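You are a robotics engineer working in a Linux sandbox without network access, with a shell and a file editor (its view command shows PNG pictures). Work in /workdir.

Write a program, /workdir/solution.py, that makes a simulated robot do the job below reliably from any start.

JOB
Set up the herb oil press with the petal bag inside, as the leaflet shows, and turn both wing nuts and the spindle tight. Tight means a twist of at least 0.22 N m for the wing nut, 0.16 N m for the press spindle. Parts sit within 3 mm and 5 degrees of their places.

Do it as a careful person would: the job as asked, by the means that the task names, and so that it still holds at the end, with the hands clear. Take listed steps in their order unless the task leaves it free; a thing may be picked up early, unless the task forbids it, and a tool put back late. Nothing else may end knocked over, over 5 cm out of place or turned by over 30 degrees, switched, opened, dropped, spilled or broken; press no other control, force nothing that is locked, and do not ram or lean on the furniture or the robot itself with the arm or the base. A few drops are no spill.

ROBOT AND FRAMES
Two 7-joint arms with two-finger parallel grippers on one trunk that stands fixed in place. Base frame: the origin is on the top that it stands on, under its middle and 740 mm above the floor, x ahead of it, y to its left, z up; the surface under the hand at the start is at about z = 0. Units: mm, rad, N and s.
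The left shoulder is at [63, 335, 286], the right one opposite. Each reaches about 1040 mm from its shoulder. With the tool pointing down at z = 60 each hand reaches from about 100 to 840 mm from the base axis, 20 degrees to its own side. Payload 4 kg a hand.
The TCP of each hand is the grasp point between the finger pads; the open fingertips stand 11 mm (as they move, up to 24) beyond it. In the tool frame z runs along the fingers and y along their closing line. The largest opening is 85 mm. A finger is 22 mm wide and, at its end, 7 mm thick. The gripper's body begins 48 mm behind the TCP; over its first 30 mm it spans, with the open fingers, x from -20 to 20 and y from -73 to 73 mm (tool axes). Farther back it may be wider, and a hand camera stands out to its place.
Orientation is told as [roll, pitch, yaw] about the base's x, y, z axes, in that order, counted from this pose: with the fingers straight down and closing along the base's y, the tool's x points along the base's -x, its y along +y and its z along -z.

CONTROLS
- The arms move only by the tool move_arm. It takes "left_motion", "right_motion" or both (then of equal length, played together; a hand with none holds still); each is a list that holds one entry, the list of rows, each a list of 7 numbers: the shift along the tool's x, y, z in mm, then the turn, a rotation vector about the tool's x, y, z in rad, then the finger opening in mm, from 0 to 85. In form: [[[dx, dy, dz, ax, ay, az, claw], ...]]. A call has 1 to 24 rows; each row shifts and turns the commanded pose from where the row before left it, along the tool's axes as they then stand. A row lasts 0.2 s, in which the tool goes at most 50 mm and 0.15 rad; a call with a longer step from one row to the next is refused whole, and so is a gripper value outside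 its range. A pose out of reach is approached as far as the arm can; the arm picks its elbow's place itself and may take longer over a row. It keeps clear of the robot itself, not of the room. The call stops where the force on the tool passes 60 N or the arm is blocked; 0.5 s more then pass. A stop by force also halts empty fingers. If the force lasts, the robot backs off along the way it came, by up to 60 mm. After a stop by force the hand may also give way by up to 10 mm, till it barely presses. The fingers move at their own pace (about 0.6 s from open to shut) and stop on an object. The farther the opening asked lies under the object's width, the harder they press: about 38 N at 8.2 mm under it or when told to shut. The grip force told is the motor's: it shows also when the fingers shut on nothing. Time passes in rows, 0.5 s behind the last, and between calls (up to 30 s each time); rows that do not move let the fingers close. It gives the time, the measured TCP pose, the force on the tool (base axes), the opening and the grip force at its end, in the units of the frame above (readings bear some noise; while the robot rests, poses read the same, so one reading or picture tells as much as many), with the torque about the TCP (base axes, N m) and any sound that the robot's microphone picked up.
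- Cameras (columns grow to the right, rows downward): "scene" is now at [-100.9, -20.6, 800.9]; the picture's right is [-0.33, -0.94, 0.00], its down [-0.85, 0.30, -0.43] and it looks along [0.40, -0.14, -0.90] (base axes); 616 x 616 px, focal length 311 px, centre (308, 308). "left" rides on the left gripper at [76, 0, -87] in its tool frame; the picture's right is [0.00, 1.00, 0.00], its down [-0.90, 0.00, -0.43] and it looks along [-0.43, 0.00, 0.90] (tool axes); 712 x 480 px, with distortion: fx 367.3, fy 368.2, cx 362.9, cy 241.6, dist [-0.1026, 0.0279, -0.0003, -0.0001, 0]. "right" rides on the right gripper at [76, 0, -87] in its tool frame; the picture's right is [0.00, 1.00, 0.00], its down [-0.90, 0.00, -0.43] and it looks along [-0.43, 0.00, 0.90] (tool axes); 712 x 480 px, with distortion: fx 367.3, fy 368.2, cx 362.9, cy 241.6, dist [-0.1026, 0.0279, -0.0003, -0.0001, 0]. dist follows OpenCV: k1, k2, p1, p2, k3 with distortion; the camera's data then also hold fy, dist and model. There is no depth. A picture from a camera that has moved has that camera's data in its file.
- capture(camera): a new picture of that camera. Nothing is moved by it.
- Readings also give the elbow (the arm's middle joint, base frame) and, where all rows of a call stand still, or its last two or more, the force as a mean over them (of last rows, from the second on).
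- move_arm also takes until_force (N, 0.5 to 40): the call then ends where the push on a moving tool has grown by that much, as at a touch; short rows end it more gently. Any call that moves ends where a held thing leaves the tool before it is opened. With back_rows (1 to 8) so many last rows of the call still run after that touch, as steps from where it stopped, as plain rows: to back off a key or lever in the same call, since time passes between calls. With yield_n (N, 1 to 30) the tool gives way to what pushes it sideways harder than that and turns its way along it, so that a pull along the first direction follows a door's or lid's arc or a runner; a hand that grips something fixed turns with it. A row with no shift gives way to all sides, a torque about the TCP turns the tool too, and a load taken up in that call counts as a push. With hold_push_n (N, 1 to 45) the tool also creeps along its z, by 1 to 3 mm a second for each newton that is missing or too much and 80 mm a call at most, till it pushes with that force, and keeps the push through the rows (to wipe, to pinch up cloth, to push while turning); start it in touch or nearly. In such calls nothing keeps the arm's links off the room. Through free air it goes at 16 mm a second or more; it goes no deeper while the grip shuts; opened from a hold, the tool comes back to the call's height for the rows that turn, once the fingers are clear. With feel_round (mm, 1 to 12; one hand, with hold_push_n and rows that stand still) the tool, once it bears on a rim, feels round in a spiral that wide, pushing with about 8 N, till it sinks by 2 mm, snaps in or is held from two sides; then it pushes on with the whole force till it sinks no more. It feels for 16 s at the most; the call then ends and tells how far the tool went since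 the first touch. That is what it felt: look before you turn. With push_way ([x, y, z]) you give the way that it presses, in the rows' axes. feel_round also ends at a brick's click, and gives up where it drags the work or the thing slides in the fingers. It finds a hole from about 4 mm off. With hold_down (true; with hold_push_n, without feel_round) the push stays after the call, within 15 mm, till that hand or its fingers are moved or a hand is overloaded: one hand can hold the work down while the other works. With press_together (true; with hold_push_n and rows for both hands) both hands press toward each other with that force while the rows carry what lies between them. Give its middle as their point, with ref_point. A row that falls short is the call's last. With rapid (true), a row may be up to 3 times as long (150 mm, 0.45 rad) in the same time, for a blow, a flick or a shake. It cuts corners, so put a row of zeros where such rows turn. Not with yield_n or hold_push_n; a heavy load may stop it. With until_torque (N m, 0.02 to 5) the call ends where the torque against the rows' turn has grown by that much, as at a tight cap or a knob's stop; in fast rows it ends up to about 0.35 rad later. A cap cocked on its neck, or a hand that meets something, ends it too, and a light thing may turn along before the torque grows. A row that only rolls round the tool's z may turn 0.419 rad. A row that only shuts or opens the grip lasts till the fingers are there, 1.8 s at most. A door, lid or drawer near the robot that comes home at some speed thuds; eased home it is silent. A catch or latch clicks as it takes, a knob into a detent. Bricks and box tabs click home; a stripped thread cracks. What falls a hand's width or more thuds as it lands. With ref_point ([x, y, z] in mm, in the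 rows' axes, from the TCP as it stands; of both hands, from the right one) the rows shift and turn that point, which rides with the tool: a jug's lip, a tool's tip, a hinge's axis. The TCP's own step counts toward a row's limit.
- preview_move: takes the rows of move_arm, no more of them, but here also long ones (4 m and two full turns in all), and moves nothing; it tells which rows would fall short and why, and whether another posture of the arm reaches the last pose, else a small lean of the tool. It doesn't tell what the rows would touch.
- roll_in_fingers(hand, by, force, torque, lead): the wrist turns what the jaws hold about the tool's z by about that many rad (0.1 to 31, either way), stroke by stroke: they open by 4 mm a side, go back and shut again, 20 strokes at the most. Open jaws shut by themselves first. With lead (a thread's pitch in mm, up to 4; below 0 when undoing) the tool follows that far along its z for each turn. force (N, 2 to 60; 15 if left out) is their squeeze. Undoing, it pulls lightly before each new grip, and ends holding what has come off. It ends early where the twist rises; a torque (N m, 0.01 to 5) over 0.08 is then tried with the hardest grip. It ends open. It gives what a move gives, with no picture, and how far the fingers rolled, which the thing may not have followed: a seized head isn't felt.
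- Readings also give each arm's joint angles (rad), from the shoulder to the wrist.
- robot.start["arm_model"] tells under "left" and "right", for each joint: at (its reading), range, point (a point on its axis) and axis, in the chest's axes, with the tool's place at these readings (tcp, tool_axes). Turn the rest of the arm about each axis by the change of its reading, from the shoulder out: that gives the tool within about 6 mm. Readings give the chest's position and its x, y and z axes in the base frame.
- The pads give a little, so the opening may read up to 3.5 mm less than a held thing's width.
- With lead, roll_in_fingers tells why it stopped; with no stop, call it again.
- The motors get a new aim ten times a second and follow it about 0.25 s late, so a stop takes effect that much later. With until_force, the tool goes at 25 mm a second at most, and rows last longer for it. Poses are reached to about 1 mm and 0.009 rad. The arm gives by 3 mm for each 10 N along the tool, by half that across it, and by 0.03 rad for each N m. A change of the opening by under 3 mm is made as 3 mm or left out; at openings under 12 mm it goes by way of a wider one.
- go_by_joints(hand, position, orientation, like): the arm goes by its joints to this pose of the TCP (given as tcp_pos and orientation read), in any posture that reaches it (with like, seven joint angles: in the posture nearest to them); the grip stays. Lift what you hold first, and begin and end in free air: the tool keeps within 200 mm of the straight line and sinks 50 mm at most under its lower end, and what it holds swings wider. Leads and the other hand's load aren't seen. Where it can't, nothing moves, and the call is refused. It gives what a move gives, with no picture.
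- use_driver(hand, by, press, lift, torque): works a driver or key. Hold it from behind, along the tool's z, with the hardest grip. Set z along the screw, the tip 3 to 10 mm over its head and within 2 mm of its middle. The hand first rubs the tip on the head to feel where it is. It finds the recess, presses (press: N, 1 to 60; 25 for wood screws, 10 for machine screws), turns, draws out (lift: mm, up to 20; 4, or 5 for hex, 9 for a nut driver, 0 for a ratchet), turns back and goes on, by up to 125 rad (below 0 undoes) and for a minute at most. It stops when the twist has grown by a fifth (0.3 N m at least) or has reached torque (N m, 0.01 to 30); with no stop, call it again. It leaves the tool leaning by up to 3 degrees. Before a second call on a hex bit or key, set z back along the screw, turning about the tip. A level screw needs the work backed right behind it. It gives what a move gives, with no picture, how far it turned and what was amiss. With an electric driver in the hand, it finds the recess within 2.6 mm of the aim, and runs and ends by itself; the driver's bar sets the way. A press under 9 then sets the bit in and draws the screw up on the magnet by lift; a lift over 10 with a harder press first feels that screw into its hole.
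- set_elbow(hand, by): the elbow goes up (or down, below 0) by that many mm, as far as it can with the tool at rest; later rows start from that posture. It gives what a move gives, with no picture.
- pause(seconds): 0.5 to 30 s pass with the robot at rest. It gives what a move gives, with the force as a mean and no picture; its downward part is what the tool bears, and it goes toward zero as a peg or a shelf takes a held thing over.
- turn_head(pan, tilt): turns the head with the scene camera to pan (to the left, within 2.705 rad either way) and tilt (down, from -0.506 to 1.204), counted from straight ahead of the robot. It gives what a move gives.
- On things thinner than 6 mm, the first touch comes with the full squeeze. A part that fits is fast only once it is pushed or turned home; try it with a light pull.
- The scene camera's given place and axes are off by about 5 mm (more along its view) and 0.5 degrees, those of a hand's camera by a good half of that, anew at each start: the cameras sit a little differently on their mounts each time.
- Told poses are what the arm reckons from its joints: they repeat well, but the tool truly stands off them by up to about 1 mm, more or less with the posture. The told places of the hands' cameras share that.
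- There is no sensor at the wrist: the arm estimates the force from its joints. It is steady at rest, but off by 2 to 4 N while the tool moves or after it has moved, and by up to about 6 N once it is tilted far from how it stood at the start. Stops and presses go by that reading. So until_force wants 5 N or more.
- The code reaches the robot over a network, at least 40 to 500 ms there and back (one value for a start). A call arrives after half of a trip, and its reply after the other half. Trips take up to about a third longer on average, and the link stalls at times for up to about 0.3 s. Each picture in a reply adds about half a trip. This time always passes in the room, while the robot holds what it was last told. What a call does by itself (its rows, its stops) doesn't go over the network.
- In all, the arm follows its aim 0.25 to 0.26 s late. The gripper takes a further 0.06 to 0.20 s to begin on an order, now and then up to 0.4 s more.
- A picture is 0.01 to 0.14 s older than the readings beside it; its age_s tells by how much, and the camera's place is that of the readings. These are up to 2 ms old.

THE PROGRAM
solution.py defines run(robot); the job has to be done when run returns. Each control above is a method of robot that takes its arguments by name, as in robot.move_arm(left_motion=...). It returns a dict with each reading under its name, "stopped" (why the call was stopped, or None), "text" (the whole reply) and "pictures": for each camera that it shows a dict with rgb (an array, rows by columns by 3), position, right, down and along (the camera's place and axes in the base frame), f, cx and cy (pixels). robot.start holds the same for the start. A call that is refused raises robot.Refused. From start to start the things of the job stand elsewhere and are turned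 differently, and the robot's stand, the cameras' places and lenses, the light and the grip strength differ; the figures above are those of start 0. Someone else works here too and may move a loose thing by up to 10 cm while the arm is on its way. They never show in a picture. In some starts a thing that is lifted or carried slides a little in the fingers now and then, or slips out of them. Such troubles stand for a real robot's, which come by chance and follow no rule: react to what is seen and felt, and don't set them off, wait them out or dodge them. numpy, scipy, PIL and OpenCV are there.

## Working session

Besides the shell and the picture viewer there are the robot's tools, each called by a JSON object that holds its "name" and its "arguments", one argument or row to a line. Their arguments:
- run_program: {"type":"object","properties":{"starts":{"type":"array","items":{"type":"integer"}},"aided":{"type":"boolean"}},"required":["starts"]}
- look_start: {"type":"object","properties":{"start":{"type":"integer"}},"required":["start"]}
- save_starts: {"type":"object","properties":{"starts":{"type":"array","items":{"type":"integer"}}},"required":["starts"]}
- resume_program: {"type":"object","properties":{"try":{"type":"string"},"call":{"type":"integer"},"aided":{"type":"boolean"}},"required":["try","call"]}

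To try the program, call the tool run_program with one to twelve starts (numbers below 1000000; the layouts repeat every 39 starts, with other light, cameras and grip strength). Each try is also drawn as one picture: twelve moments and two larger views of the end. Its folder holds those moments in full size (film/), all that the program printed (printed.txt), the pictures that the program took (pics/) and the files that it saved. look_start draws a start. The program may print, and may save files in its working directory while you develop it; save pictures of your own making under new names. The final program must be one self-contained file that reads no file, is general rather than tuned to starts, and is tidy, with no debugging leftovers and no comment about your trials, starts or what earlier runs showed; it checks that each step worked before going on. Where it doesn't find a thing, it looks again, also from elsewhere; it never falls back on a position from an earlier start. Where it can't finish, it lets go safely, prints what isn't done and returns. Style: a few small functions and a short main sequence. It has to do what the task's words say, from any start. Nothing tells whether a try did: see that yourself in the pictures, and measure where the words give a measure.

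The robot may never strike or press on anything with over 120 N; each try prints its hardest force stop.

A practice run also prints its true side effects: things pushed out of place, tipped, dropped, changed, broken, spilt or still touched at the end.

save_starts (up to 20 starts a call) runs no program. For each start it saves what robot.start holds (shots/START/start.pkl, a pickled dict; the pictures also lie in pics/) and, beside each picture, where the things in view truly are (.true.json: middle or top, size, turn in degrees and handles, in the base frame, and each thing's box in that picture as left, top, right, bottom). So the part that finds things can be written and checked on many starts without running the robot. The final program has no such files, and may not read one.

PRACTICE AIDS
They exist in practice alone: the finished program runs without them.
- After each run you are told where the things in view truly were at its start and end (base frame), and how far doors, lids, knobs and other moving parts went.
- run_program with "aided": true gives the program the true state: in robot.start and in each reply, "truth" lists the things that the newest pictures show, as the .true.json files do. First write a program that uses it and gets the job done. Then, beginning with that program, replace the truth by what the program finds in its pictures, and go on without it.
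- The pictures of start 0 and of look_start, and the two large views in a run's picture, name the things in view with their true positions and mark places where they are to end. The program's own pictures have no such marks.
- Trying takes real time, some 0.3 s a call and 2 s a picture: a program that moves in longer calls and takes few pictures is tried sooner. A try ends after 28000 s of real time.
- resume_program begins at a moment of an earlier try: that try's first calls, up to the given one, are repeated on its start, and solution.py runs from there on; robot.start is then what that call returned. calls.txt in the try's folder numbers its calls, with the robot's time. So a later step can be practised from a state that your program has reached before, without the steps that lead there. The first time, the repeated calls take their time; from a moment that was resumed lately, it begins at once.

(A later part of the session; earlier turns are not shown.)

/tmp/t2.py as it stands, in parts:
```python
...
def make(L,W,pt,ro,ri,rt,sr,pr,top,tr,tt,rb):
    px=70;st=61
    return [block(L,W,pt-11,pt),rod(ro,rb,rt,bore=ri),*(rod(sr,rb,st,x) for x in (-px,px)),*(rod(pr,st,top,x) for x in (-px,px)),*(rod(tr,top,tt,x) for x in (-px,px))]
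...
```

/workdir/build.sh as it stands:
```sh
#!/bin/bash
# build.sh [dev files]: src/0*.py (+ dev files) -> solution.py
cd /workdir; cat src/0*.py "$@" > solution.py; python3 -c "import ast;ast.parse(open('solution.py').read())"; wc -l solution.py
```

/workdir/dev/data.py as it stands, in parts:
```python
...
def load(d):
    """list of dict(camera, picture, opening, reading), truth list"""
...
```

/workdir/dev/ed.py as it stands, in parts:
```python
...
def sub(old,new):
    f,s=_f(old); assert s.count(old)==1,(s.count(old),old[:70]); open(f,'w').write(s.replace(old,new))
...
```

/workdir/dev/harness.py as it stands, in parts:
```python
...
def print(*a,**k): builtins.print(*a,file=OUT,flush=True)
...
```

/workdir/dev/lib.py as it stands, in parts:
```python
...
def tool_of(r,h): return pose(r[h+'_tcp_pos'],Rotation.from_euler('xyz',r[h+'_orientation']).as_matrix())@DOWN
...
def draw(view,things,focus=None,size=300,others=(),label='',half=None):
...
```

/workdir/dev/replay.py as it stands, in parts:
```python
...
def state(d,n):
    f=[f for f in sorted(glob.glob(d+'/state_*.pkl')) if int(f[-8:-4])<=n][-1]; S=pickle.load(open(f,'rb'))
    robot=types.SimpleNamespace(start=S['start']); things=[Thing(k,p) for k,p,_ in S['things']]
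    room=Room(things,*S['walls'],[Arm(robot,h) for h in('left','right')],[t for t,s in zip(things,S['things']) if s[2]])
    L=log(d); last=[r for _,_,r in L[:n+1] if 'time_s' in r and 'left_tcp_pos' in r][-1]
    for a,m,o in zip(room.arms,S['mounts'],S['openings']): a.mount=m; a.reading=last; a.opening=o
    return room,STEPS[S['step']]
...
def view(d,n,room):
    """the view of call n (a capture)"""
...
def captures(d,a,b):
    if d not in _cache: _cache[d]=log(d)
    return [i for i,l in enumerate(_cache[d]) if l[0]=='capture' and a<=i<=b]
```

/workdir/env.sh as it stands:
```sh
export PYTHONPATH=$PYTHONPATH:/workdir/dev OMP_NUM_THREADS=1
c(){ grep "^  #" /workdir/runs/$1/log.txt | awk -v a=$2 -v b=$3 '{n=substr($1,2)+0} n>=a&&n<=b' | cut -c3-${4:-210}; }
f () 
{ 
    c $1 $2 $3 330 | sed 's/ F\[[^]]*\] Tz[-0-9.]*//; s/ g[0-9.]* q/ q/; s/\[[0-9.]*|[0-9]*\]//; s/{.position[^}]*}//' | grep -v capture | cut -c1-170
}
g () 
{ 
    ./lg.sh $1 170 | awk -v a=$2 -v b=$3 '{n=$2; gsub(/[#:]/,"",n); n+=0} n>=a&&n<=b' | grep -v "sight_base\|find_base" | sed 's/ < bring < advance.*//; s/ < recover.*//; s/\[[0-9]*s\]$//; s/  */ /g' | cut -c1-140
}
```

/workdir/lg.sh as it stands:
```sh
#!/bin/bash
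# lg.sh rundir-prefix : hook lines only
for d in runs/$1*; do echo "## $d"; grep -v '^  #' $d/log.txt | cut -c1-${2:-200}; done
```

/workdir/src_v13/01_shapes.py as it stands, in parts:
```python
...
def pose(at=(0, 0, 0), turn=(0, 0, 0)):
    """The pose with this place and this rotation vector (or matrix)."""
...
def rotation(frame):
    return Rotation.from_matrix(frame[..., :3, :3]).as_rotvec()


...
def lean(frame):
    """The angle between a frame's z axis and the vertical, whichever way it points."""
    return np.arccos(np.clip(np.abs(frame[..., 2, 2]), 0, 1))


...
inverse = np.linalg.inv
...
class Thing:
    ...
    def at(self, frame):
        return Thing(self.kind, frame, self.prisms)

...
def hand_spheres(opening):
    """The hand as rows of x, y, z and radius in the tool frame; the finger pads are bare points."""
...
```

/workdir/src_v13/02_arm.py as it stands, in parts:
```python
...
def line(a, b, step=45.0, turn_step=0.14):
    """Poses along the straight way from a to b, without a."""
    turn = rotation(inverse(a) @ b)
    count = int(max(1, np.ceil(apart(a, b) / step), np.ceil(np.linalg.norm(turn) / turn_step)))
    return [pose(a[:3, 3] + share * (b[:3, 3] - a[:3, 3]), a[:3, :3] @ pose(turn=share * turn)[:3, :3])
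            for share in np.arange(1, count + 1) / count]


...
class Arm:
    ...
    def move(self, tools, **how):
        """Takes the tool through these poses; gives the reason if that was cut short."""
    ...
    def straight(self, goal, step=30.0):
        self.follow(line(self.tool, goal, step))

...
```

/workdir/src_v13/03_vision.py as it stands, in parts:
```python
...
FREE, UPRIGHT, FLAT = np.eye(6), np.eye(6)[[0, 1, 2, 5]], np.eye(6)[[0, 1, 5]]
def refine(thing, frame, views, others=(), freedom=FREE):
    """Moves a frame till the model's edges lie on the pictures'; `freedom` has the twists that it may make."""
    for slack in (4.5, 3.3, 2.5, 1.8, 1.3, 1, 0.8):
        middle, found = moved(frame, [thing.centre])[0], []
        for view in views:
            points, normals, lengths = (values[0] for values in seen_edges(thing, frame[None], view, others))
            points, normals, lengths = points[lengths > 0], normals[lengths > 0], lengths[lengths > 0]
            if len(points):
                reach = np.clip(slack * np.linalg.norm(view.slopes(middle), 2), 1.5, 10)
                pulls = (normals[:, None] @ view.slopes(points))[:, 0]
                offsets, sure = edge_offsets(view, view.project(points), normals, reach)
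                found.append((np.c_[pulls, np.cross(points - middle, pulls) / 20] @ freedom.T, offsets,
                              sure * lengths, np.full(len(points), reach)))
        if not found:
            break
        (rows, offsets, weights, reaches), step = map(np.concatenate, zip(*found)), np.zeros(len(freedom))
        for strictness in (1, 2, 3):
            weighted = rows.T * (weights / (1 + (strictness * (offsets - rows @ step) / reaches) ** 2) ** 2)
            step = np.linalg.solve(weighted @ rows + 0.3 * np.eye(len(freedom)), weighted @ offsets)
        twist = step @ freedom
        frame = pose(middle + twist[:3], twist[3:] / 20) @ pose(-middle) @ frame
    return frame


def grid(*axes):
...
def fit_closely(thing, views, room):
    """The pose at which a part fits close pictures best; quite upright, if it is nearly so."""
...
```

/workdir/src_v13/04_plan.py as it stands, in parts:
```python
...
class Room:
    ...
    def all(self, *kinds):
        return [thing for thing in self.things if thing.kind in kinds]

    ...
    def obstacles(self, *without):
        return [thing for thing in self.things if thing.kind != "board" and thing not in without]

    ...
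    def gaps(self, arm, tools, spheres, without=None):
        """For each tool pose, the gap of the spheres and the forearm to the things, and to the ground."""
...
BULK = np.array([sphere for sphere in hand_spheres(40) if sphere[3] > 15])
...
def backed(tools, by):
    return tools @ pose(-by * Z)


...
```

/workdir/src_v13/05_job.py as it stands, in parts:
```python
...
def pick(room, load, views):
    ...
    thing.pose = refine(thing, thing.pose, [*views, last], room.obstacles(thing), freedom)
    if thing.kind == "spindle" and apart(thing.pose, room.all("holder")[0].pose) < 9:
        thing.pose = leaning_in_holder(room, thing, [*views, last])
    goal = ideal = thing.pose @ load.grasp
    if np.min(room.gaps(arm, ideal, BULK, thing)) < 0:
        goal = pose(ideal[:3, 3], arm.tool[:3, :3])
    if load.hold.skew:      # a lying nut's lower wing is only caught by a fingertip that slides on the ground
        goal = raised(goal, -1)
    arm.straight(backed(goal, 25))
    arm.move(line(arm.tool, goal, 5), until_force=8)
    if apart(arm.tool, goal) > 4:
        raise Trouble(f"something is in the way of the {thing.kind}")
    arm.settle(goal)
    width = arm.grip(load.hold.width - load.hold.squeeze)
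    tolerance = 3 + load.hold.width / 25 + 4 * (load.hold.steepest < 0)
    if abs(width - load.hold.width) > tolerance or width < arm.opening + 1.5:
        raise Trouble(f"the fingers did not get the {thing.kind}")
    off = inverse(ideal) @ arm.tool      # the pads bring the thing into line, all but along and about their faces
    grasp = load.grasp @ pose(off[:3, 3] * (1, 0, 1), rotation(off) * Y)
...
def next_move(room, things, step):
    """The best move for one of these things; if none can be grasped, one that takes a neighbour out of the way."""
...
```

```bash
cd /workdir && . ./env.sh && cat > /tmp/h4.py <<'E'
from replay import *
np.set_printoptions(precision=2,suppress=True)
d='/workdir/runs/043_start3002'
L=log(d)
room,step=state(d,117); caps=captures(d,111,120); print(caps); views=[view(d,c,room) for c in caps]
bag=room.all('bag')[0]; arm=room.arms[0]
bag.pose=fit_closely(bag,views[:2],room); print(bag.middle,np.degrees(lean(bag.pose)),bag.pose[:3,2])
m=next_move(room,[bag],step); load=m.load; bag.pose=load.origin
g=bag.pose@load.grasp; print(m.purpose,m.cost,g[:3,3],g[:3,2],g[:3,1],'gaps',room.gaps(arm,g,BULK,bag))
t119,t121=tool_of(L[119][2],'left'),tool_of(L[121][2],'left'); print('119',t119[:3,3],t119[:3,2],t119[:3,1]); print('121',t121[:3,3],t121[:3,2],t121[:3,1], np.degrees(rotation(inverse(t119)@t121)))
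p=refine(bag,bag.pose,views,room.obstacles(bag),FREE); print('turn',np.degrees(rotation(inverse(bag.pose)@p)),bag.at(p).middle)
i=p@load.grasp; print(room.gaps(arm,i,BULK,bag),room.gaps(arm,backed(i,25),hand_spheres(61),bag))
print(L[121][1])
E
python /tmp/h4.py; sed -n '/^class Arm/,$p' src/02_arm.py
```

```text
[114, 117, 120]
[350.41 382.9   22.74] 79.88517991319839 [0.01 0.98 0.18]
stand 20.525791531174725 [346.67 361.26  30.37] [ 0.22  0.81 -0.54] [ 0.95 -0.06  0.29] gaps (np.float64(25.0), np.float64(20.191859550673996))
119 [337.5 325.   54.6] [ 0.22  0.82 -0.54] [ 0.95 -0.06  0.29]
121 [327.  341.3  44.1] [ 0.5   0.75 -0.44] [ 0.74 -0.11  0.66] [-17.22  -3.87 -17.5 ]
turn [-2.22 -1.04 25.8 ] [350.16 382.96  22.75]
(np.float64(25.0), np.float64(10.725653438118492)) (np.float64(25.0), np.float64(-7.791141200229653))
{'left_motion': [[[-0.017267282522539062, -3.5478982058195356, 5.382739452919225, -0.08062190998449398, -0.012305372996980438, -0.07779398812032806, 61.0], [0.33940794841112165, -3.9574793669921746, 5.07788569783736, -0.08062190998449394, -0.012305372996980472, -0.0777939881203279, 61.0], [0.7218722473533177, -4.312247413128887, 4.737635123390191, -0.08062190998449385, -0.012305372996980434, -0.07779398812032788, 61.0], [1.125272227561112, -4.607700416763862, 4.366305433561706, -0.08062190998449395, -0.012305372996980436, -0.07779398812032799, 61.0]]]}
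class Arm:
    """One arm.  It is planned for as a six-joint arm whose elbow stays up."""

    def __init__(self, robot, name):
        self.robot, self.name = robot, name
        self.shoulder = np.add(robot.start["chest position"], robot.start["arm_model"][name]["point"][1])
        self.side = np.sign(self.shoulder[1])
        self.home = pose((*self.shoulder[:2] + 400 * X[:2], 450), np.pi * Z) @ DOWN
        self.idle = Thing("idle arm", pose(self.shoulder * (1, 1, 0)))
        self.reading, self.opening, self.mount, self.load = robot.start, WIDE_OPEN, pose(), None

    def read(self, what):
        return np.array(self.reading[f"{self.name}_{what}"], float)

    @property
    def tool(self):
        return pose(self.read("tcp_pos"), Rotation.from_euler("xyz", self.read("orientation")).as_matrix()) @ DOWN

    def joints(self, tools):
        """Swing, shoulder, elbow and three wrist angles for tool poses."""
        wrist = tools[..., :3, 3] - HAND_LENGTH * tools[..., :3, 2] - self.shoulder
        swing = np.arctan2(wrist[..., 1], wrist[..., 0])
        elbow = np.arccos(np.clip(((wrist ** 2).sum(-1) - UPPER_ARM ** 2 - FOREARM ** 2)
                                  / (2 * UPPER_ARM * FOREARM), -1, 1))
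        shoulder = (np.arctan2(np.hypot(wrist[..., 0], wrist[..., 1]), wrist[..., 2])
                    - np.arctan2(FOREARM * np.sin(elbow), UPPER_ARM + FOREARM * np.cos(elbow)))
        forearm = Rotation.from_euler("ZY", np.c_[swing.ravel(), (shoulder + elbow).ravel()]).inv().as_matrix()
        rest = forearm.reshape(swing.shape + (3, 3)) @ tools[..., :3, :3] * (-1, -1, 1)
        return np.stack([swing, shoulder, elbow, np.arctan2(rest[..., 1, 2], rest[..., 0, 2]),
                         np.arccos(np.clip(rest[..., 2, 2], -1, 1)), np.arctan2(rest[..., 2, 1], -rest[..., 2, 0])], -1)

    def present_joints(self):
        """The joints of the present pose, with the roll on the side of its range where the wrist truly is."""
        joints = self.joints(self.tool)
        joints[5] += 2 * np.pi * np.round((self.side * self.read("joint angles")[6] - joints[5]) / (2 * np.pi))
        return joints

    def reaches(self, tools):
        return (self.beyond_limits(tools) < 0).all(-1)

    def beyond_limits(self, tools):
        joints = self.joints(tools)
        return np.maximum(JOINT_LIMITS[:, 0] - joints, joints - JOINT_LIMITS[:, 1])

    def links(self, joints):
        """The elbow's and the wrist's place."""
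        def along(angle):
            return np.stack([np.sin(angle) * np.cos(joints[..., 0]), np.sin(angle) * np.sin(joints[..., 0]),
                             np.cos(angle)], -1)
        elbow = self.shoulder + UPPER_ARM * along(joints[..., 1])
        return elbow, elbow + FOREARM * along(joints[..., 1] + joints[..., 2])

    def tool_at(self, joints):
        turn = (Rotation.from_euler("ZY", (joints[0], joints[1] + joints[2]))
                * Rotation.from_euler("ZYZ", joints[3:] + (0, 0, np.pi))).as_matrix()
        return pose(self.links(joints)[1] + HAND_LENGTH * turn[:, 2], turn)

    def swing(self, start, end):
        """Poses along the way on which all joints turn evenly, in steps that fit a row."""
        fine = np.array([self.tool_at(start + share * (end - start)) for share in np.linspace(0, 1, 21)])
        steps = inverse(fine[:-1]) @ fine[1:]
        rows = np.maximum(np.linalg.norm(steps[:, :3, 3], axis=1) / 45, np.linalg.norm(rotation(steps), axis=1) / 0.135)
        rows = np.r_[0, np.cumsum(rows + 1e-9)]
        shares = np.interp(np.linspace(0, rows[-1], int(rows[-1]) + 2)[1:], rows, np.linspace(0, 1, 21))
        return [self.tool_at(start + share * (end - start)) for share in shares]

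    def detours(self, ends):
        """Pairs of poses ever higher above a way's ends: first turned as the ends are, then pointing down."""
        lowest = max(int(ends[:, 2, 3].min()) - 1, 140 * (apart(*ends) > 150))
        for turned in (ends, [pointing_down(tool) for tool in ends]):
            tops = ends
            for height in range(lowest, 600, 30):
                higher = np.array([raised(tool, max(0, height - tool[2, 3])) for tool in turned])
                in_range = (self.beyond_limits(higher) < np.maximum(self.beyond_limits(ends), 0) + 0.04)[:, 1:5].all(1)
                in_range &= np.abs(self.joints(higher) - self.joints(ends))[:, 5] < np.pi
                tops = np.where(in_range[:, None, None], higher, tops)
                yield tops

    def rows(self, tools):
        tools = np.array([self.tool, *tools])
        steps = inverse(tools[:-1]) @ tools[1:]
        return np.c_[steps[:, :3, 3], rotation(steps), np.full(len(steps), self.opening)].tolist()

    def call(self, control, **arguments):
        try:
            self.reading = getattr(self.robot, control)(**arguments)
        except self.robot.Refused as refusal:
            raise Trouble(f"{control} was refused: {refusal}") from None
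        return self.reading["stopped"]

    def move(self, tools, **how):
        """Takes the tool through these poses; gives the reason if that was cut short."""
        tools = [step for a, b in zip([self.tool, *tools], tools) for step in line(a, b, 49, 0.148)]
        for first in range(0, len(tools), 24):
            stopped = self.call("move_arm", **{f"{self.name}_motion": [self.rows(tools[first:first + 24])]}, **how)
            if stopped:
                return stopped
        return None

    def follow(self, tools):
        """Moves through free air."""
        stopped = self.move(tools)
        if stopped or apart(self.tool, tools[-1]) > 12:
            raise Trouble(f"the {self.name} arm did not get through: {stopped or 'it fell short'}")

    def straight(self, goal, step=30.0):
        self.follow(line(self.tool, goal, step))

    def settle(self, goal, tip=(0, 0, 0)):
        """Brings a point of the tool as near to its place at a goal as the arm can; it moves in whole millimetres."""
        self.straight(goal, 15)
        for _ in range(2):
            off = (moved(goal, [tip]) - moved(self.tool, [tip]))[0]
            if np.abs(off * (1, 1, 0.7)).max() > 0.6:
                self.follow([pose(np.round(off)) @ self.tool])

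    def grip(self, opening):
        self.opening = float(np.clip(opening, 0, WIDE_OPEN))
        self.move([self.tool])
        return float(self.read("opening"))

    def roll(self, angle, then=None, **how):
        """Rolls the tool about its z; the fingers may then be given another opening."""
        count = int(np.ceil(abs(angle) / 0.41))
        rows = [[0, 0, 0, 0, 0, angle / count, self.opening]] * count
        if then is not None:
            self.opening = then
            rows.append([0, 0, 0, 0, 0, 0, then])
        return self.call("move_arm", **{f"{self.name}_motion": [rows]}, **how)

    def feel_down(self):
        """Lets a held thing that has caught on a small ledge feel its way past it, and pushes it gently home."""
        self.move([self.tool] * 3, hold_push_n=8, feel_round=2, push_way=(-self.tool[2, :3]).tolist())

    def look(self):
        picture = self.robot.capture(camera=self.name)["pictures"][self.name]
        return View(picture, self.mount, hand_model(self.tool, self.read("opening")))

    def take_posture(self, tool):
        """Goes to a pose in the posture that the arm is planned for."""
        swing, shoulder, elbow, *wrist = self.joints(tool)
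        like = [-self.side * swing, shoulder, 0, elbow, self.side * wrist[0], wrist[1], self.side * wrist[2]]
        self.call("go_by_joints", hand=self.name, position=tool[:3, 3].tolist(), like=[float(angle) for angle in like],
                  orientation=Rotation.from_matrix((tool @ DOWN)[:3, :3]).as_euler("xyz").tolist())

    def unfold(self):
        """Draws the hand up and in, and brings the arm home."""
        self.move(line(self.tool, raised(self.tool, 40)))
        self.move(line(self.tool, pose((400, np.clip(self.tool[1, 3], -450, 450), 390), self.tool[:3, :3])))
        self.take_posture(self.home)

    def raise_elbow(self, tolerance):
        """Brings the elbow back up if it has wandered to a side."""
        off = np.linalg.norm(self.links(self.joints(self.tool))[0] - self.read("elbow"))
        if off > tolerance:
            self.call("set_elbow", hand=self.name, by=min(float(off), 400))
```

```bash
cd /workdir && . ./env.sh && grep -n "def line" -A8 src/01_shapes.py; grep -n "def round" -B1 -A4 src/01_shapes.py; grep -n "self.round" src/01_shapes.py; python - <<'E'
from ed import *
sub('''    """Moves a frame till the model's edges lie on the pictures'; `freedom` has the twists that it may make."""
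''','''    """Moves a frame till the model's edges lie on the pictures'; `freedom` has the twists that it may make."""
    first = frame
''')
sub('''        frame = pose(middle + twist[:3], twist[3:] / 20) @ pose(-middle) @ frame
    return frame
''','''        frame = pose(middle + twist[:3], twist[3:] / 20) @ pose(-middle) @ frame
    unseen_spin = rotation(inverse(first) @ frame)[2] * thing.round
    return frame @ pose(turn=-unseen_spin * Z)
''')
sub('''    arm.straight(backed(goal, 25))
    arm.move(line(arm.tool, goal, 5), until_force=8)
''','''    arm.move(line(arm.tool, backed(goal, 25), 5) + line(backed(goal, 25), goal, 5), until_force=8)
''')
E
python /tmp/h4.py | grep -A1 turn; cat > /tmp/h5.py <<'E'
from replay import *
d='/workdir/runs/043_start3005'; ims=[]
for n,mid in ((154,(208,203,42)),(211,(406,-284,33))):
    room,step=state(d,n)
    for c in captures(d,n-5,n):
        v=view(d,c,room); t=room.all('cylinder')[0]; t.pose=pose(np.array(mid)-t.middle)@t.pose
        ims.append(draw(v,[],t,size=400))
cv2.imwrite('/workdir/v/a.png',np.hstack(ims))
E
python /tmp/h5.py
```

```text
80:        self.round = outline is None
81:        self.outline = polygon(radius, 28) if self.round else np.array(outline, float)
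89:        if self.round:
103:        if not self.round:
123:        if not self.round:
125:        return np.vstack([pieces(*ends) for ends in lines]) if not self.round else np.array(lines)
130:        if self.round:
231:        self.round = all(prism.round for prism in self.prisms)
turn [-1.91 -1.5   0.  ] [350.16 382.96  22.75]
(np.float64(25.0), np.float64(24.330690359614636)) (np.float64(25.0), np.float64(6.639995948498509))
```

View /workdir/v/a.png

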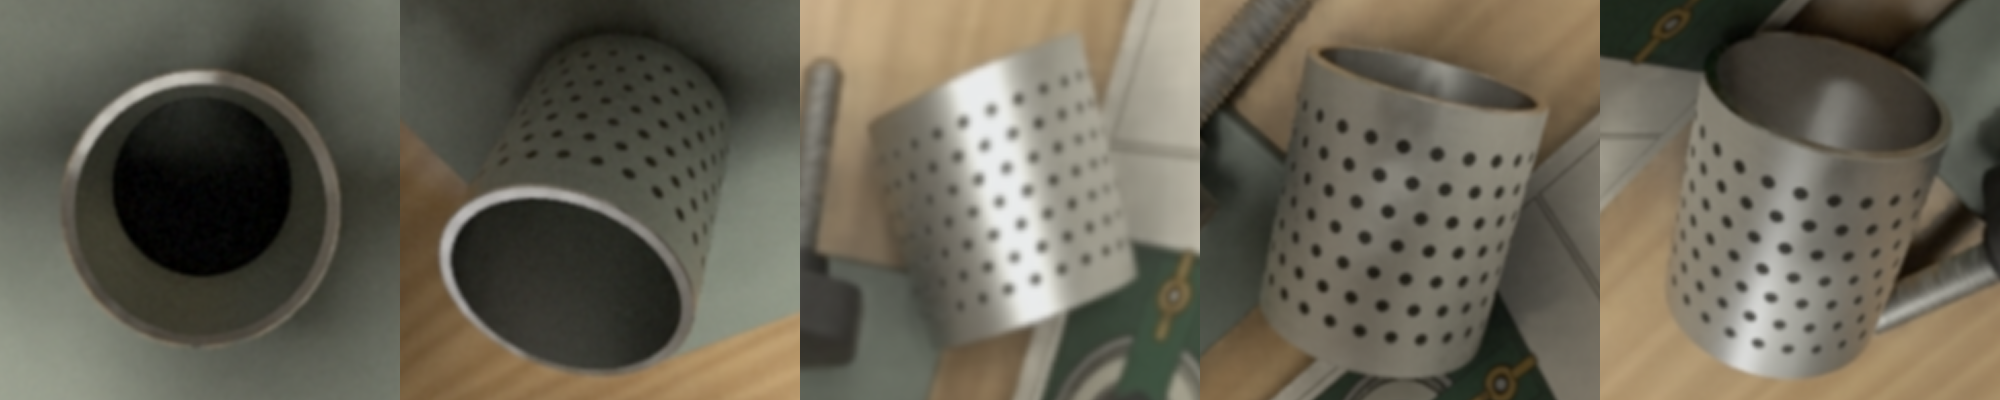

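```bash
cd /workdir && . ./env.sh && awk 'length>120{print FILENAME": "FNR}' src/*.py; rm -rf src_v14; cp -r src src_v14; ./build.sh dev/hooks.py
```

```text
1975 solution.py
```

{"name": "run_program", "arguments": {
  "starts": [3013,3014,3015,3016,3017,3018,3019,3020,3021,3022,3023,3024],
  "aided": true
}}

```text
start 3013: the program ran to its end; ended at 1246 s after 619 calls; force stops 0; side effects: none; picture: runs/044_start3013/film.png
truly, at the start (base frame, mm): press base middle [238.0, -98.0, 70.0], turned -90.0 degrees; drip dish middle [202.0, 137.0, 22.0], turned -88.0 degrees; perforated cylinder middle [209.0, 237.0, 41.0], turned -88.0 degrees; petal bag middle [332.0, 84.0, 27.0], turned -63.0 degrees; wooden piston middle [410.0, 208.0, 29.0], turned -50.0 degrees; crossbar middle [373.0, -461.0, 19.0], turned -34.0 degrees; spacer sleeve middle [316.0, -268.0, 34.0], turned 38.0 degrees; spacer sleeve middle [270.0, -283.0, 34.0], turned -89.0 degrees; wing nut middle [186.0, -360.0, 21.0], turned 1.0 degrees; wing nut middle [363.0, -266.0, 18.0], turned -122.0 degrees; press spindle middle [378.0, -328.0, 25.0], turned 59.0 degrees; press leaflet middle [528.0, -98.0, 133.0], turned -90.0 degrees; screw board middle [271.0, -358.0, 19.0], turned -89.0 degrees
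truly, at the end (base frame, mm): press base middle [238.0, -98.0, 70.0], turned -90.0 degrees; drip dish middle [237.0, -98.0, 25.0], turned -44.0 degrees; perforated cylinder middle [237.0, -99.0, 48.0], turned -135.0 degrees; wooden piston middle [238.0, -99.0, 81.0], turned -94.0 degrees; crossbar middle [238.0, -99.0, 117.0], turned 90.0 degrees; spacer sleeve middle [238.0, -167.0, 85.0], turned 68.0 degrees; spacer sleeve middle [238.0, -28.0, 85.0], turned -60.0 degrees; wing nut middle [238.0, -168.0, 136.0], turned -103.0 degrees; wing nut middle [238.0, -28.0, 136.0], turned 93.0 degrees; press spindle middle [238.0, -99.0, 147.0], turned 0.0 degrees; desk fan plug middle [636.0, 610.0, 290.0], turned -90.0 degrees; desk fan cord middle [371.0, 653.0, 171.0]; press leaflet middle [528.0, -98.0, 133.0], turned -90.0 degrees
The press is set up; both wing nuts and the spindle are tight.

start 3014: the program ran to its end; ended at 1462 s after 671 calls; force stops 0; side effects: none; picture: runs/044_start3014/film.png
truly, at the start (base frame, mm): press base middle [238.0, 52.0, 70.0], turned -90.0 degrees; drip dish middle [202.0, 346.0, 22.0], turned -95.0 degrees; perforated cylinder middle [221.0, 445.0, 41.0], turned -95.0 degrees; petal bag middle [325.0, 416.0, 27.0], turned -69.0 degrees; wooden piston middle [337.0, 244.0, 30.0], turned 3.0 degrees; crossbar middle [273.0, -308.0, 24.0], turned 0.0 degrees; spacer sleeve middle [348.0, -381.0, 9.0], turned 0.0 degrees; spacer sleeve middle [395.0, -292.0, 34.0], turned -151.0 degrees; wing nut middle [305.0, -247.0, 18.0], turned -8.0 degrees; wing nut middle [403.0, -158.0, 18.0], turned -105.0 degrees; press spindle middle [394.0, -222.0, 22.0], turned -36.0 degrees; press leaflet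 middle [528.0, 52.0, 133.0], turned -90.0 degrees; screw board middle [273.0, -228.0, 19.0], turned -90.0 degrees; dish board middle [265.0, 380.0, 5.0], turned -95.0 degrees
truly, at the end (base frame, mm): press base middle [238.0, 52.0, 70.0], turned -90.0 degrees; drip dish middle [239.0, 52.0, 25.0], turned -80.0 degrees; perforated cylinder middle [239.0, 52.0, 48.0], turned -157.0 degrees; wooden piston middle [240.0, 53.0, 81.0], turned 8.0 degrees; crossbar middle [238.0, 52.0, 117.0], turned 90.0 degrees; spacer sleeve middle [239.0, 122.0, 85.0], turned -179.0 degrees; spacer sleeve middle [237.0, -19.0, 85.0], turned -97.0 degrees; wing nut middle [238.0, 122.0, 136.0], turned 144.0 degrees; wing nut middle [238.0, -18.0, 136.0], turned 132.0 degrees; press spindle middle [238.0, 52.0, 147.0], turned -27.0 degrees
The press is set up; both wing nuts and the spindle are tight.

start 3015: the program ran to its end; ended at 1109 s after 562 calls; force stops 0; side effects: none; picture: runs/044_start3015/film.png
truly, at the start (base frame, mm): press base middle [238.0, -48.0, 70.0], turned -90.0 degrees; drip dish middle [210.0, 194.0, 22.0], turned -90.0 degrees; perforated cylinder middle [221.0, 294.0, 41.0], turned -90.0 degrees; petal bag middle [376.0, 166.0, 27.0], turned 5.0 degrees; wooden piston middle [321.0, 317.0, 32.0], turned 83.0 degrees; crossbar middle [333.0, -378.0, 23.0], turned -170.0 degrees; spacer sleeve middle [394.0, -201.0, 34.0], turned -32.0 degrees; spacer sleeve middle [279.0, -223.0, 34.0], turned -92.0 degrees; wing nut middle [191.0, -295.0, 21.0], turned -2.0 degrees; wing nut middle [419.0, -291.0, 13.0], turned -39.0 degrees; press spindle middle [319.0, -253.0, 25.0], turned -94.0 degrees; press leaflet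 middle [528.0, -48.0, 133.0], turned -90.0 degrees; dish board middle [271.0, 234.0, 5.0], turned -90.0 degrees; screw board middle [276.0, -298.0, 19.0], turned -92.0 degrees
truly, at the end (base frame, mm): press base middle [238.0, -48.0, 70.0], turned -90.0 degrees; drip dish middle [239.0, -48.0, 25.0], turned -87.0 degrees; perforated cylinder middle [239.0, -47.0, 48.0], turned -134.0 degrees; wooden piston middle [240.0, -47.0, 81.0], turned 25.0 degrees; crossbar middle [238.0, -48.0, 117.0], turned -90.0 degrees; spacer sleeve middle [238.0, -118.0, 85.0], turned 4.0 degrees; spacer sleeve middle [239.0, 21.0, 85.0], turned -65.0 degrees; wing nut middle [238.0, -118.0, 136.0], turned -67.0 degrees; wing nut middle [238.0, 22.0, 136.0], turned 37.0 degrees; press spindle middle [238.0, -48.0, 147.0], turned 40.0 degrees; desk fan plug middle [636.0, 660.0, 290.0], turned -90.0 degrees
The press is set up; both wing nuts and the spindle are tight.

start 3016: the program ran to its end; ended at 2142 s after 975 calls; force stops 3, the hardest at 60 N; side effects: none; picture: runs/044_start3016/film.png
truly, at the start (base frame, mm): press base middle [238.0, -148.0, 70.0], turned -90.0 degrees; drip dish middle [180.0, 112.0, 22.0], turned -98.0 degrees; perforated cylinder middle [203.0, 210.0, 41.0], turned -98.0 degrees; petal bag middle [289.0, 35.0, 27.0], turned -173.0 degrees; wooden piston middle [393.0, 133.0, 29.0], turned 126.0 degrees; crossbar middle [273.0, -508.0, 24.0], turned 0.0 degrees; spacer sleeve middle [198.0, -353.0, 34.0], turned -90.0 degrees; spacer sleeve middle [322.0, -400.0, 34.0], turned 62.0 degrees; wing nut middle [305.0, -313.0, 18.0], turned 16.0 degrees; wing nut middle [314.0, -438.0, 18.0], turned -7.0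 degrees; press spindle middle [396.0, -431.0, 25.0], turned -112.0 degrees; press leaflet middle [523.0, -140.0, 133.0], turned -90.0 degrees; screw board middle [273.0, -428.0, 19.0], turned -90.0 degrees
truly, at the end (base frame, mm): press base middle [238.0, -148.0, 70.0], turned -90.0 degrees; drip dish middle [239.0, -148.0, 25.0], turned -56.0 degrees; perforated cylinder middle [240.0, -147.0, 48.0], turned -40.0 degrees; wooden piston middle [240.0, -147.0, 81.0], turned 75.0 degrees; crossbar middle [239.0, -147.0, 117.0], turned 89.0 degrees; spacer sleeve middle [238.0, -78.0, 85.0], turned -153.0 degrees; spacer sleeve middle [238.0, -218.0, 85.0], turned 107.0 degrees; wing nut middle [239.0, -78.0, 136.0], turned -136.0 degrees; wing nut middle [238.0, -218.0, 136.0], turned 163.0 degrees; press spindle middle [239.0, -147.0, 147.0], turned 138.0 degrees; desk fan plug middle [636.0, 560.0, 290.0], turned -90.0 degrees; desk fan cord middle [371.0, 603.0, 171.0]; press leaflet middle [523.0, -140.0, 133.0], turned -90.0 degrees
The press is set up; both wing nuts and the spindle are tight.

start 3017: the program ran to its end; ended at 2121 s after 970 calls; force stops 1, the hardest at 60 N; side effects: none; picture: runs/044_start3017/film.png
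truly, at the start (base frame, mm): press base middle [238.0, -148.0, 70.0], turned -90.0 degrees; drip dish middle [192.0, 100.0, 22.0], turned -86.0 degrees; perforated cylinder middle [194.0, 201.0, 41.0], turned -86.0 degrees; petal bag middle [370.0, 48.0, 27.0], turned -73.0 degrees; wooden piston middle [311.0, 153.0, 32.0], turned 7.0 degrees; crossbar middle [273.0, -508.0, 24.0], turned 0.0 degrees; spacer sleeve middle [288.0, -299.0, 25.0], turned 82.0 degrees; spacer sleeve middle [399.0, -322.0, 34.0], turned 113.0 degrees; wing nut middle [387.0, -458.0, 18.0], turned -3.0 degrees; wing nut middle [386.0, -391.0, 18.0], turned 71.0 degrees; press spindle middle [328.0, -347.0, 25.0], turned 19.0 degrees; press leaflet middle [527.0, -136.0, 133.0], turned -89.0 degrees; screw board middle [273.0, -428.0, 19.0], turned -90.0 degrees; dish board middle [248.0, 145.0, 5.0], turned -86.0 degrees
truly, at the end (base frame, mm): press base middle [238.0, -148.0, 70.0], turned -90.0 degrees; drip dish middle [237.0, -148.0, 25.0], turned 4.0 degrees; perforated cylinder middle [236.0, -148.0, 48.0], turned -27.0 degrees; wooden piston middle [237.0, -148.0, 81.0], turned -8.0 degrees; crossbar middle [237.0, -147.0, 117.0], turned 90.0 degrees; spacer sleeve middle [237.0, -78.0, 85.0], turned 123.0 degrees; spacer sleeve middle [237.0, -218.0, 85.0], turned 141.0 degrees; wing nut middle [238.0, -218.0, 136.0], turned -161.0 degrees; wing nut middle [237.0, -78.0, 136.0], turned -119.0 degrees; press spindle middle [237.0, -147.0, 147.0], turned -17.0 degrees; desk fan plug middle [636.0, 560.0, 290.0], turned -90.0 degrees; desk fan cord middle [371.0, 603.0, 171.0]; press leaflet middle [527.0, -136.0, 133.0], turned -89.0 degrees
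The press is set up; both wing nuts and the spindle are tight.

start 3018: the program ran to its end; ended at 1093 s after 434 calls; force stops 0; side effects: none; picture: runs/044_start3018/film.png
truly, at the start (base frame, mm): press base middle [238.0, -148.0, 70.0], turned -90.0 degrees; drip dish middle [185.0, 98.0, 22.0], turned -99.0 degrees; perforated cylinder middle [211.0, 195.0, 41.0], turned -99.0 degrees; petal bag middle [309.0, 27.0, 27.0], turned 87.0 degrees; wooden piston middle [319.0, 223.0, 32.0], turned 64.0 degrees; crossbar middle [273.0, -508.0, 24.0], turned 0.0 degrees; spacer sleeve middle [375.0, -339.0, 34.0], turned -3.0 degrees; spacer sleeve middle [320.0, -332.0, 34.0], turned -37.0 degrees; wing nut middle [273.0, -428.0, 21.0], turned 0.0 degrees; press spindle middle [335.0, -430.0, 25.0], turned 148.0 degrees; press leaflet middle [529.0, -100.0, 133.0], turned -89.0 degrees; screw board middle [273.0, -428.0, 19.0], turned -90.0 degrees; dish board middle [251.0, 128.0, 5.0], turned -99.0 degrees
truly, at the end (base frame, mm): press base middle [238.0, -148.0, 70.0], turned -90.0 degrees; drip dish middle [239.0, -147.0, 25.0], turned -56.0 degrees; perforated cylinder middle [239.0, -147.0, 48.0], turned -41.0 degrees; wooden piston middle [239.0, -148.0, 81.0], turned 19.0 degrees; crossbar middle [238.0, -148.0, 117.0], turned 90.0 degrees; spacer sleeve middle [238.0, -218.0, 85.0], turned 26.0 degrees; spacer sleeve middle [237.0, -78.0, 85.0], turned 11.0 degrees; wing nut middle [238.0, -78.0, 136.0], turned -68.0 degrees; wing nut middle [238.0, -218.0, 136.0], turned 13.0 degrees; press spindle middle [238.0, -148.0, 147.0], turned -36.0 degrees; desk fan plug middle [636.0, 560.0, 290.0], turned -90.0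 degrees; desk fan cord middle [371.0, 603.0, 171.0]; press leaflet middle [529.0, -100.0, 133.0], turned -89.0 degrees
The press is set up; both wing nuts and the spindle are tight.

start 3019: the program ran to its end; ended at 990 s after 479 calls; force stops 0; side effects: none; picture: runs/044_start3019/film.png
truly, at the start (base frame, mm): press base middle [238.0, -148.0, 70.0], turned -90.0 degrees; drip dish middle [185.0, 88.0, 22.0], turned -81.0 degrees; perforated cylinder middle [180.0, 188.0, 41.0], turned -81.0 degrees; petal bag middle [388.0, 144.0, 23.0], turned 60.0 degrees; wooden piston middle [310.0, 254.0, 32.0], turned -170.0 degrees; crossbar middle [351.0, -539.0, 16.0], turned 84.0 degrees; spacer sleeve middle [323.0, -339.0, 34.0], turned 100.0 degrees; spacer sleeve middle [289.0, -398.0, 34.0], turned -172.0 degrees; wing nut middle [250.0, -467.0, 18.0], turned 63.0 degrees; press spindle middle [358.0, -388.0, 51.0], turned 180.0 degrees; press leaflet middle [530.0, -109.0, 133.0], turned -90.0 degrees; screw board middle [273.0, -428.0, 19.0], turned -90.0 degrees
truly, at the end (base frame, mm): press base middle [238.0, -148.0, 70.0], turned -90.0 degrees; drip dish middle [239.0, -148.0, 25.0], turned -38.0 degrees; perforated cylinder middle [238.0, -148.0, 48.0], turned 10.0 degrees; wooden piston middle [238.0, -148.0, 81.0], turned 143.0 degrees; crossbar middle [238.0, -148.0, 117.0], turned 90.0 degrees; spacer sleeve middle [238.0, -79.0, 85.0], turned 135.0 degrees; spacer sleeve middle [238.0, -218.0, 85.0], turned -125.0 degrees; wing nut middle [238.0, -218.0, 136.0], turned -92.0 degrees; wing nut middle [238.0, -78.0, 136.0], turned -18.0 degrees; press spindle middle [238.0, -148.0, 147.0], turned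 -118.0 degrees; desk fan plug middle [636.0, 560.0, 290.0], turned -90.0 degrees; desk fan cord middle [371.0, 603.0, 171.0]; press leaflet middle [530.0, -109.0, 133.0], turned -90.0 degrees
The press is set up; both wing nuts and the spindle are tight.

start 3020: the program ran to its end; ended at 1370 s after 564 calls; force stops 0; side effects: none; picture: runs/044_start3020/film.png
truly, at the start (base frame, mm): press base middle [238.0, -98.0, 70.0], turned -90.0 degrees; drip dish middle [194.0, 138.0, 22.0], turned -93.0 degrees; perforated cylinder middle [209.0, 237.0, 41.0], turned -93.0 degrees; petal bag middle [367.0, 204.0, 27.0], turned 90.0 degrees; wooden piston middle [333.0, 288.0, 32.0], turned -51.0 degrees; crossbar middle [273.0, -458.0, 24.0], turned 0.0 degrees; spacer sleeve middle [282.0, -381.0, 34.0], turned 160.0 degrees; spacer sleeve middle [315.0, -223.0, 9.0], turned -180.0 degrees; wing nut middle [188.0, -378.0, 21.0], turned 0.0 degrees; wing nut middle [302.0, -295.0, 18.0], turned 149.0 degrees; press spindle middle [410.0, -388.0, 21.0], turned 5.0 degrees; press leaflet middle [529.0, -39.0, 133.0], turned -88.0 degrees; dish board middle [256.0, 174.0, 5.0], turned -93.0 degrees; screw board middle [273.0, -378.0, 19.0], turned -90.0 degrees
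truly, at the end (base frame, mm): press base middle [238.0, -98.0, 70.0], turned -90.0 degrees; drip dish middle [239.0, -98.0, 25.0], turned -47.0 degrees; perforated cylinder middle [238.0, -99.0, 48.0], turned -138.0 degrees; wooden piston middle [237.0, -99.0, 81.0], turned -108.0 degrees; crossbar middle [238.0, -98.0, 117.0], turned 90.0 degrees; spacer sleeve middle [239.0, -169.0, 85.0], turned -144.0 degrees; spacer sleeve middle [238.0, -29.0, 85.0], turned 51.0 degrees; wing nut middle [238.0, -168.0, 136.0], turned -91.0 degrees; wing nut middle [238.0, -28.0, 136.0], turned 6.0 degrees; press spindle middle [238.0, -98.0, 147.0], turned -94.0 degrees; desk fan plug middle [636.0, 610.0, 290.0], turned -90.0 degrees; desk fan cord middle [371.0, 653.0, 171.0]
The press is set up; both wing nuts and the spindle are tight.

start 3021: the program ran to its end; ended at 1177 s after 538 calls; force stops 0; side effects: none; picture: runs/044_start3021/film.png
truly, at the start (base frame, mm): press base middle [238.0, -148.0, 70.0], turned -90.0 degrees; drip dish middle [200.0, 92.0, 22.0], turned -82.0 degrees; perforated cylinder middle [403.0, 155.0, 38.0], turned -118.0 degrees; petal bag middle [299.0, 247.0, 27.0], turned 68.0 degrees; wooden piston middle [380.0, 41.0, 32.0], turned -178.0 degrees; crossbar middle [306.0, -510.0, 23.0], turned 78.0 degrees; spacer sleeve middle [368.0, -430.0, 34.0], turned -63.0 degrees; spacer sleeve middle [376.0, -533.0, 34.0], turned 95.0 degrees; wing nut middle [416.0, -472.0, 9.0], turned -13.0 degrees; press spindle middle [355.0, -352.0, 25.0], turned 64.0 degrees; press leaflet middle [534.0, -163.0, 133.0], turned -90.0 degrees; screw board middle [269.0, -429.0, 19.0], turned -86.0 degrees; dish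 board middle [253.0, 141.0, 5.0], turned -82.0 degrees
truly, at the end (base frame, mm): press base middle [238.0, -148.0, 70.0], turned -90.0 degrees; drip dish middle [237.0, -148.0, 25.0], turned -38.0 degrees; perforated cylinder middle [237.0, -149.0, 48.0], turned -174.0 degrees; petal bag middle [238.0, -147.0, 40.0], turned 8.0 degrees; wooden piston middle [237.0, -150.0, 81.0], turned -176.0 degrees; crossbar middle [238.0, -148.0, 117.0], turned -90.0 degrees; spacer sleeve middle [238.0, -218.0, 85.0], turned -23.0 degrees; spacer sleeve middle [238.0, -79.0, 85.0], turned 178.0 degrees; wing nut middle [238.0, -218.0, 136.0], turned -112.0 degrees; wing nut middle [238.0, -78.0, 136.0], turned -4.0 degrees; press spindle middle [238.0, -148.0, 147.0], turned 149.0 degrees; desk fan plug middle [636.0, 560.0, 290.0], turned -90.0 degrees; desk fan cord middle [371.0, 603.0, 171.0]; press leaflet middle [534.0, -163.0, 133.0], turned -90.0 degrees
The press is set up; both wing nuts and the spindle are tight.

start 3022: the program ran to its end; ended at 1291 s after 577 calls; force stops 0; side effects: none; picture: runs/044_start3022/film.png
truly, at the start (base frame, mm): press base middle [238.0, -148.0, 70.0], turned -90.0 degrees; drip dish middle [213.0, 92.0, 22.0], turned -90.0 degrees; perforated cylinder middle [403.0, 240.0, 38.0], turned 57.0 degrees; petal bag middle [385.0, 0.0, 23.0], turned -121.0 degrees; wooden piston middle [315.0, 247.0, 32.0], turned 178.0 degrees; crossbar middle [273.0, -508.0, 24.0], turned 0.0 degrees; spacer sleeve middle [331.0, -434.0, 34.0], turned 89.0 degrees; spacer sleeve middle [407.0, -377.0, 34.0], turned -173.0 degrees; wing nut middle [273.0, -428.0, 21.0], turned 0.0 degrees; press spindle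 middle [357.0, -312.0, 21.0], turned 42.0 degrees; press leaflet middle [533.0, -134.0, 133.0], turned -90.0 degrees; screw board middle [273.0, -428.0, 19.0], turned -90.0 degrees; dish board middle [273.0, 132.0, 5.0], turned -90.0 degrees
truly, at the end (base frame, mm): press base middle [238.0, -148.0, 70.0], turned -90.0 degrees; drip dish middle [239.0, -148.0, 25.0], turned -42.0 degrees; perforated cylinder middle [238.0, -148.0, 48.0], turned -28.0 degrees; wooden piston middle [237.0, -148.0, 81.0], turned 123.0 degrees; crossbar middle [239.0, -149.0, 117.0], turned 90.0 degrees; spacer sleeve middle [238.0, -218.0, 85.0], turned 155.0 degrees; spacer sleeve middle [238.0, -78.0, 85.0], turned -114.0 degrees; wing nut middle [238.0, -78.0, 136.0], turned -66.0 degrees; wing nut middle [238.0, -218.0, 136.0], turned 4.0 degrees; press spindle middle [239.0, -149.0, 147.0], turned 139.0 degrees; desk fan plug middle [636.0, 560.0, 290.0], turned -90.0 degrees; desk fan cord middle [371.0, 603.0, 171.0]; press leaflet middle [533.0, -134.0, 133.0], turned -90.0 degrees
The press is set up; both wing nuts and the spindle are tight.

start 3023: the program ran to its end; ended at 1470 s after 629 calls; force stops 0; side effects: none; picture: runs/044_start3023/film.png
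truly, at the start (base frame, mm): press base middle [238.0, -148.0, 70.0], turned -90.0 degrees; drip dish middle [198.0, 67.0, 22.0], turned -82.0 degrees; perforated cylinder middle [401.0, 130.0, 38.0], turned 116.0 degrees; petal bag middle [300.0, 114.0, 27.0], turned -160.0 degrees; wooden piston middle [328.0, 225.0, 32.0], turned 2.0 degrees; crossbar middle [273.0, -508.0, 24.0], turned 0.0 degrees; spacer sleeve middle [198.0, -353.0, 34.0], turned -90.0 degrees; spacer sleeve middle [395.0, -377.0, 34.0], turned 122.0 degrees; wing nut middle [392.0, -448.0, 18.0], turned 58.0 degrees; wing nut middle [323.0, -391.0, 18.0], turned 56.0 degrees; press spindle middle [316.0, -312.0, 21.0], turned 120.0 degrees; press leaflet middle [526.0, -151.0, 133.0], turned -89.0 degrees; screw board middle [273.0, -428.0, 19.0], turned -90.0 degrees; dish board middle [251.0, 115.0, 5.0], turned -82.0 degrees
truly, at the end (base frame, mm): press base middle [238.0, -148.0, 70.0], turned -90.0 degrees; drip dish middle [239.0, -148.0, 25.0], turned 45.0 degrees; perforated cylinder middle [238.0, -148.0, 48.0], turned 137.0 degrees; wooden piston middle [238.0, -148.0, 81.0], turned -47.0 degrees; crossbar middle [239.0, -148.0, 117.0], turned 90.0 degrees; spacer sleeve middle [238.0, -79.0, 85.0], turned -145.0 degrees; spacer sleeve middle [238.0, -218.0, 85.0], turned 162.0 degrees; wing nut middle [238.0, -218.0, 136.0], turned 163.0 degrees; wing nut middle [238.0, -78.0, 136.0], turned -86.0 degrees; press spindle middle [239.0, -148.0, 147.0], turned 147.0 degrees; desk fan plug middle [636.0, 560.0, 290.0], turned -90.0 degrees; desk fan cord middle [371.0, 603.0, 171.0]; press leaflet middle [526.0, -151.0, 133.0], turned -89.0 degrees
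The press is set up; both wing nuts and the spindle are tight.

start 3024: the program ran to its end; ended at 1333 s after 641 calls; force stops 0; side effects: none; picture: runs/044_start3024/film.png
truly, at the start (base frame, mm): press base middle [238.0, -148.0, 70.0], turned -90.0 degrees; drip dish middle [177.0, 88.0, 22.0], turned -93.0 degrees; perforated cylinder middle [193.0, 187.0, 41.0], turned -93.0 degrees; petal bag middle [345.0, 135.0, 27.0], turned -30.0 degrees; wooden piston middle [328.0, 221.0, 32.0], turned 33.0 degrees; crossbar middle [268.0, -508.0, 24.0], turned 0.0 degrees; spacer sleeve middle [349.0, -312.0, 34.0], turned -56.0 degrees; spacer sleeve middle [306.0, -282.0, 9.0], turned -7.0 degrees; wing nut middle [303.0, -554.0, 11.0], turned -170.0 degrees; press spindle middle [299.0, -399.0, 25.0], turned 96.0 degrees; press leaflet middle [520.0, -66.0, 133.0], turned -90.0 degrees; screw board middle [268.0, -428.0, 19.0], turned -90.0 degrees
truly, at the end (base frame, mm): press base middle [238.0, -148.0, 70.0], turned -90.0 degrees; drip dish middle [238.0, -148.0, 25.0], turned -47.0 degrees; perforated cylinder middle [238.0, -148.0, 48.0], turned -33.0 degrees; petal bag middle [238.0, -147.0, 40.0], turned -67.0 degrees; wooden piston middle [239.0, -149.0, 81.0], turned -88.0 degrees; crossbar middle [239.0, -148.0, 117.0], turned 90.0 degrees; spacer sleeve middle [238.0, -217.0, 85.0], turned -31.0 degrees; spacer sleeve middle [239.0, -78.0, 85.0], turned 76.0 degrees; wing nut middle [238.0, -218.0, 136.0], turned -90.0 degrees; wing nut middle [238.0, -78.0, 136.0], turned -155.0 degrees; press spindle middle [239.0, -148.0, 147.0], turned -28.0 degrees; desk fan plug middle [636.0, 560.0, 290.0], turned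 -90.0 degrees; desk fan cord middle [371.0, 603.0, 171.0]
The press is set up; both wing nuts and the spindle are tight.
```

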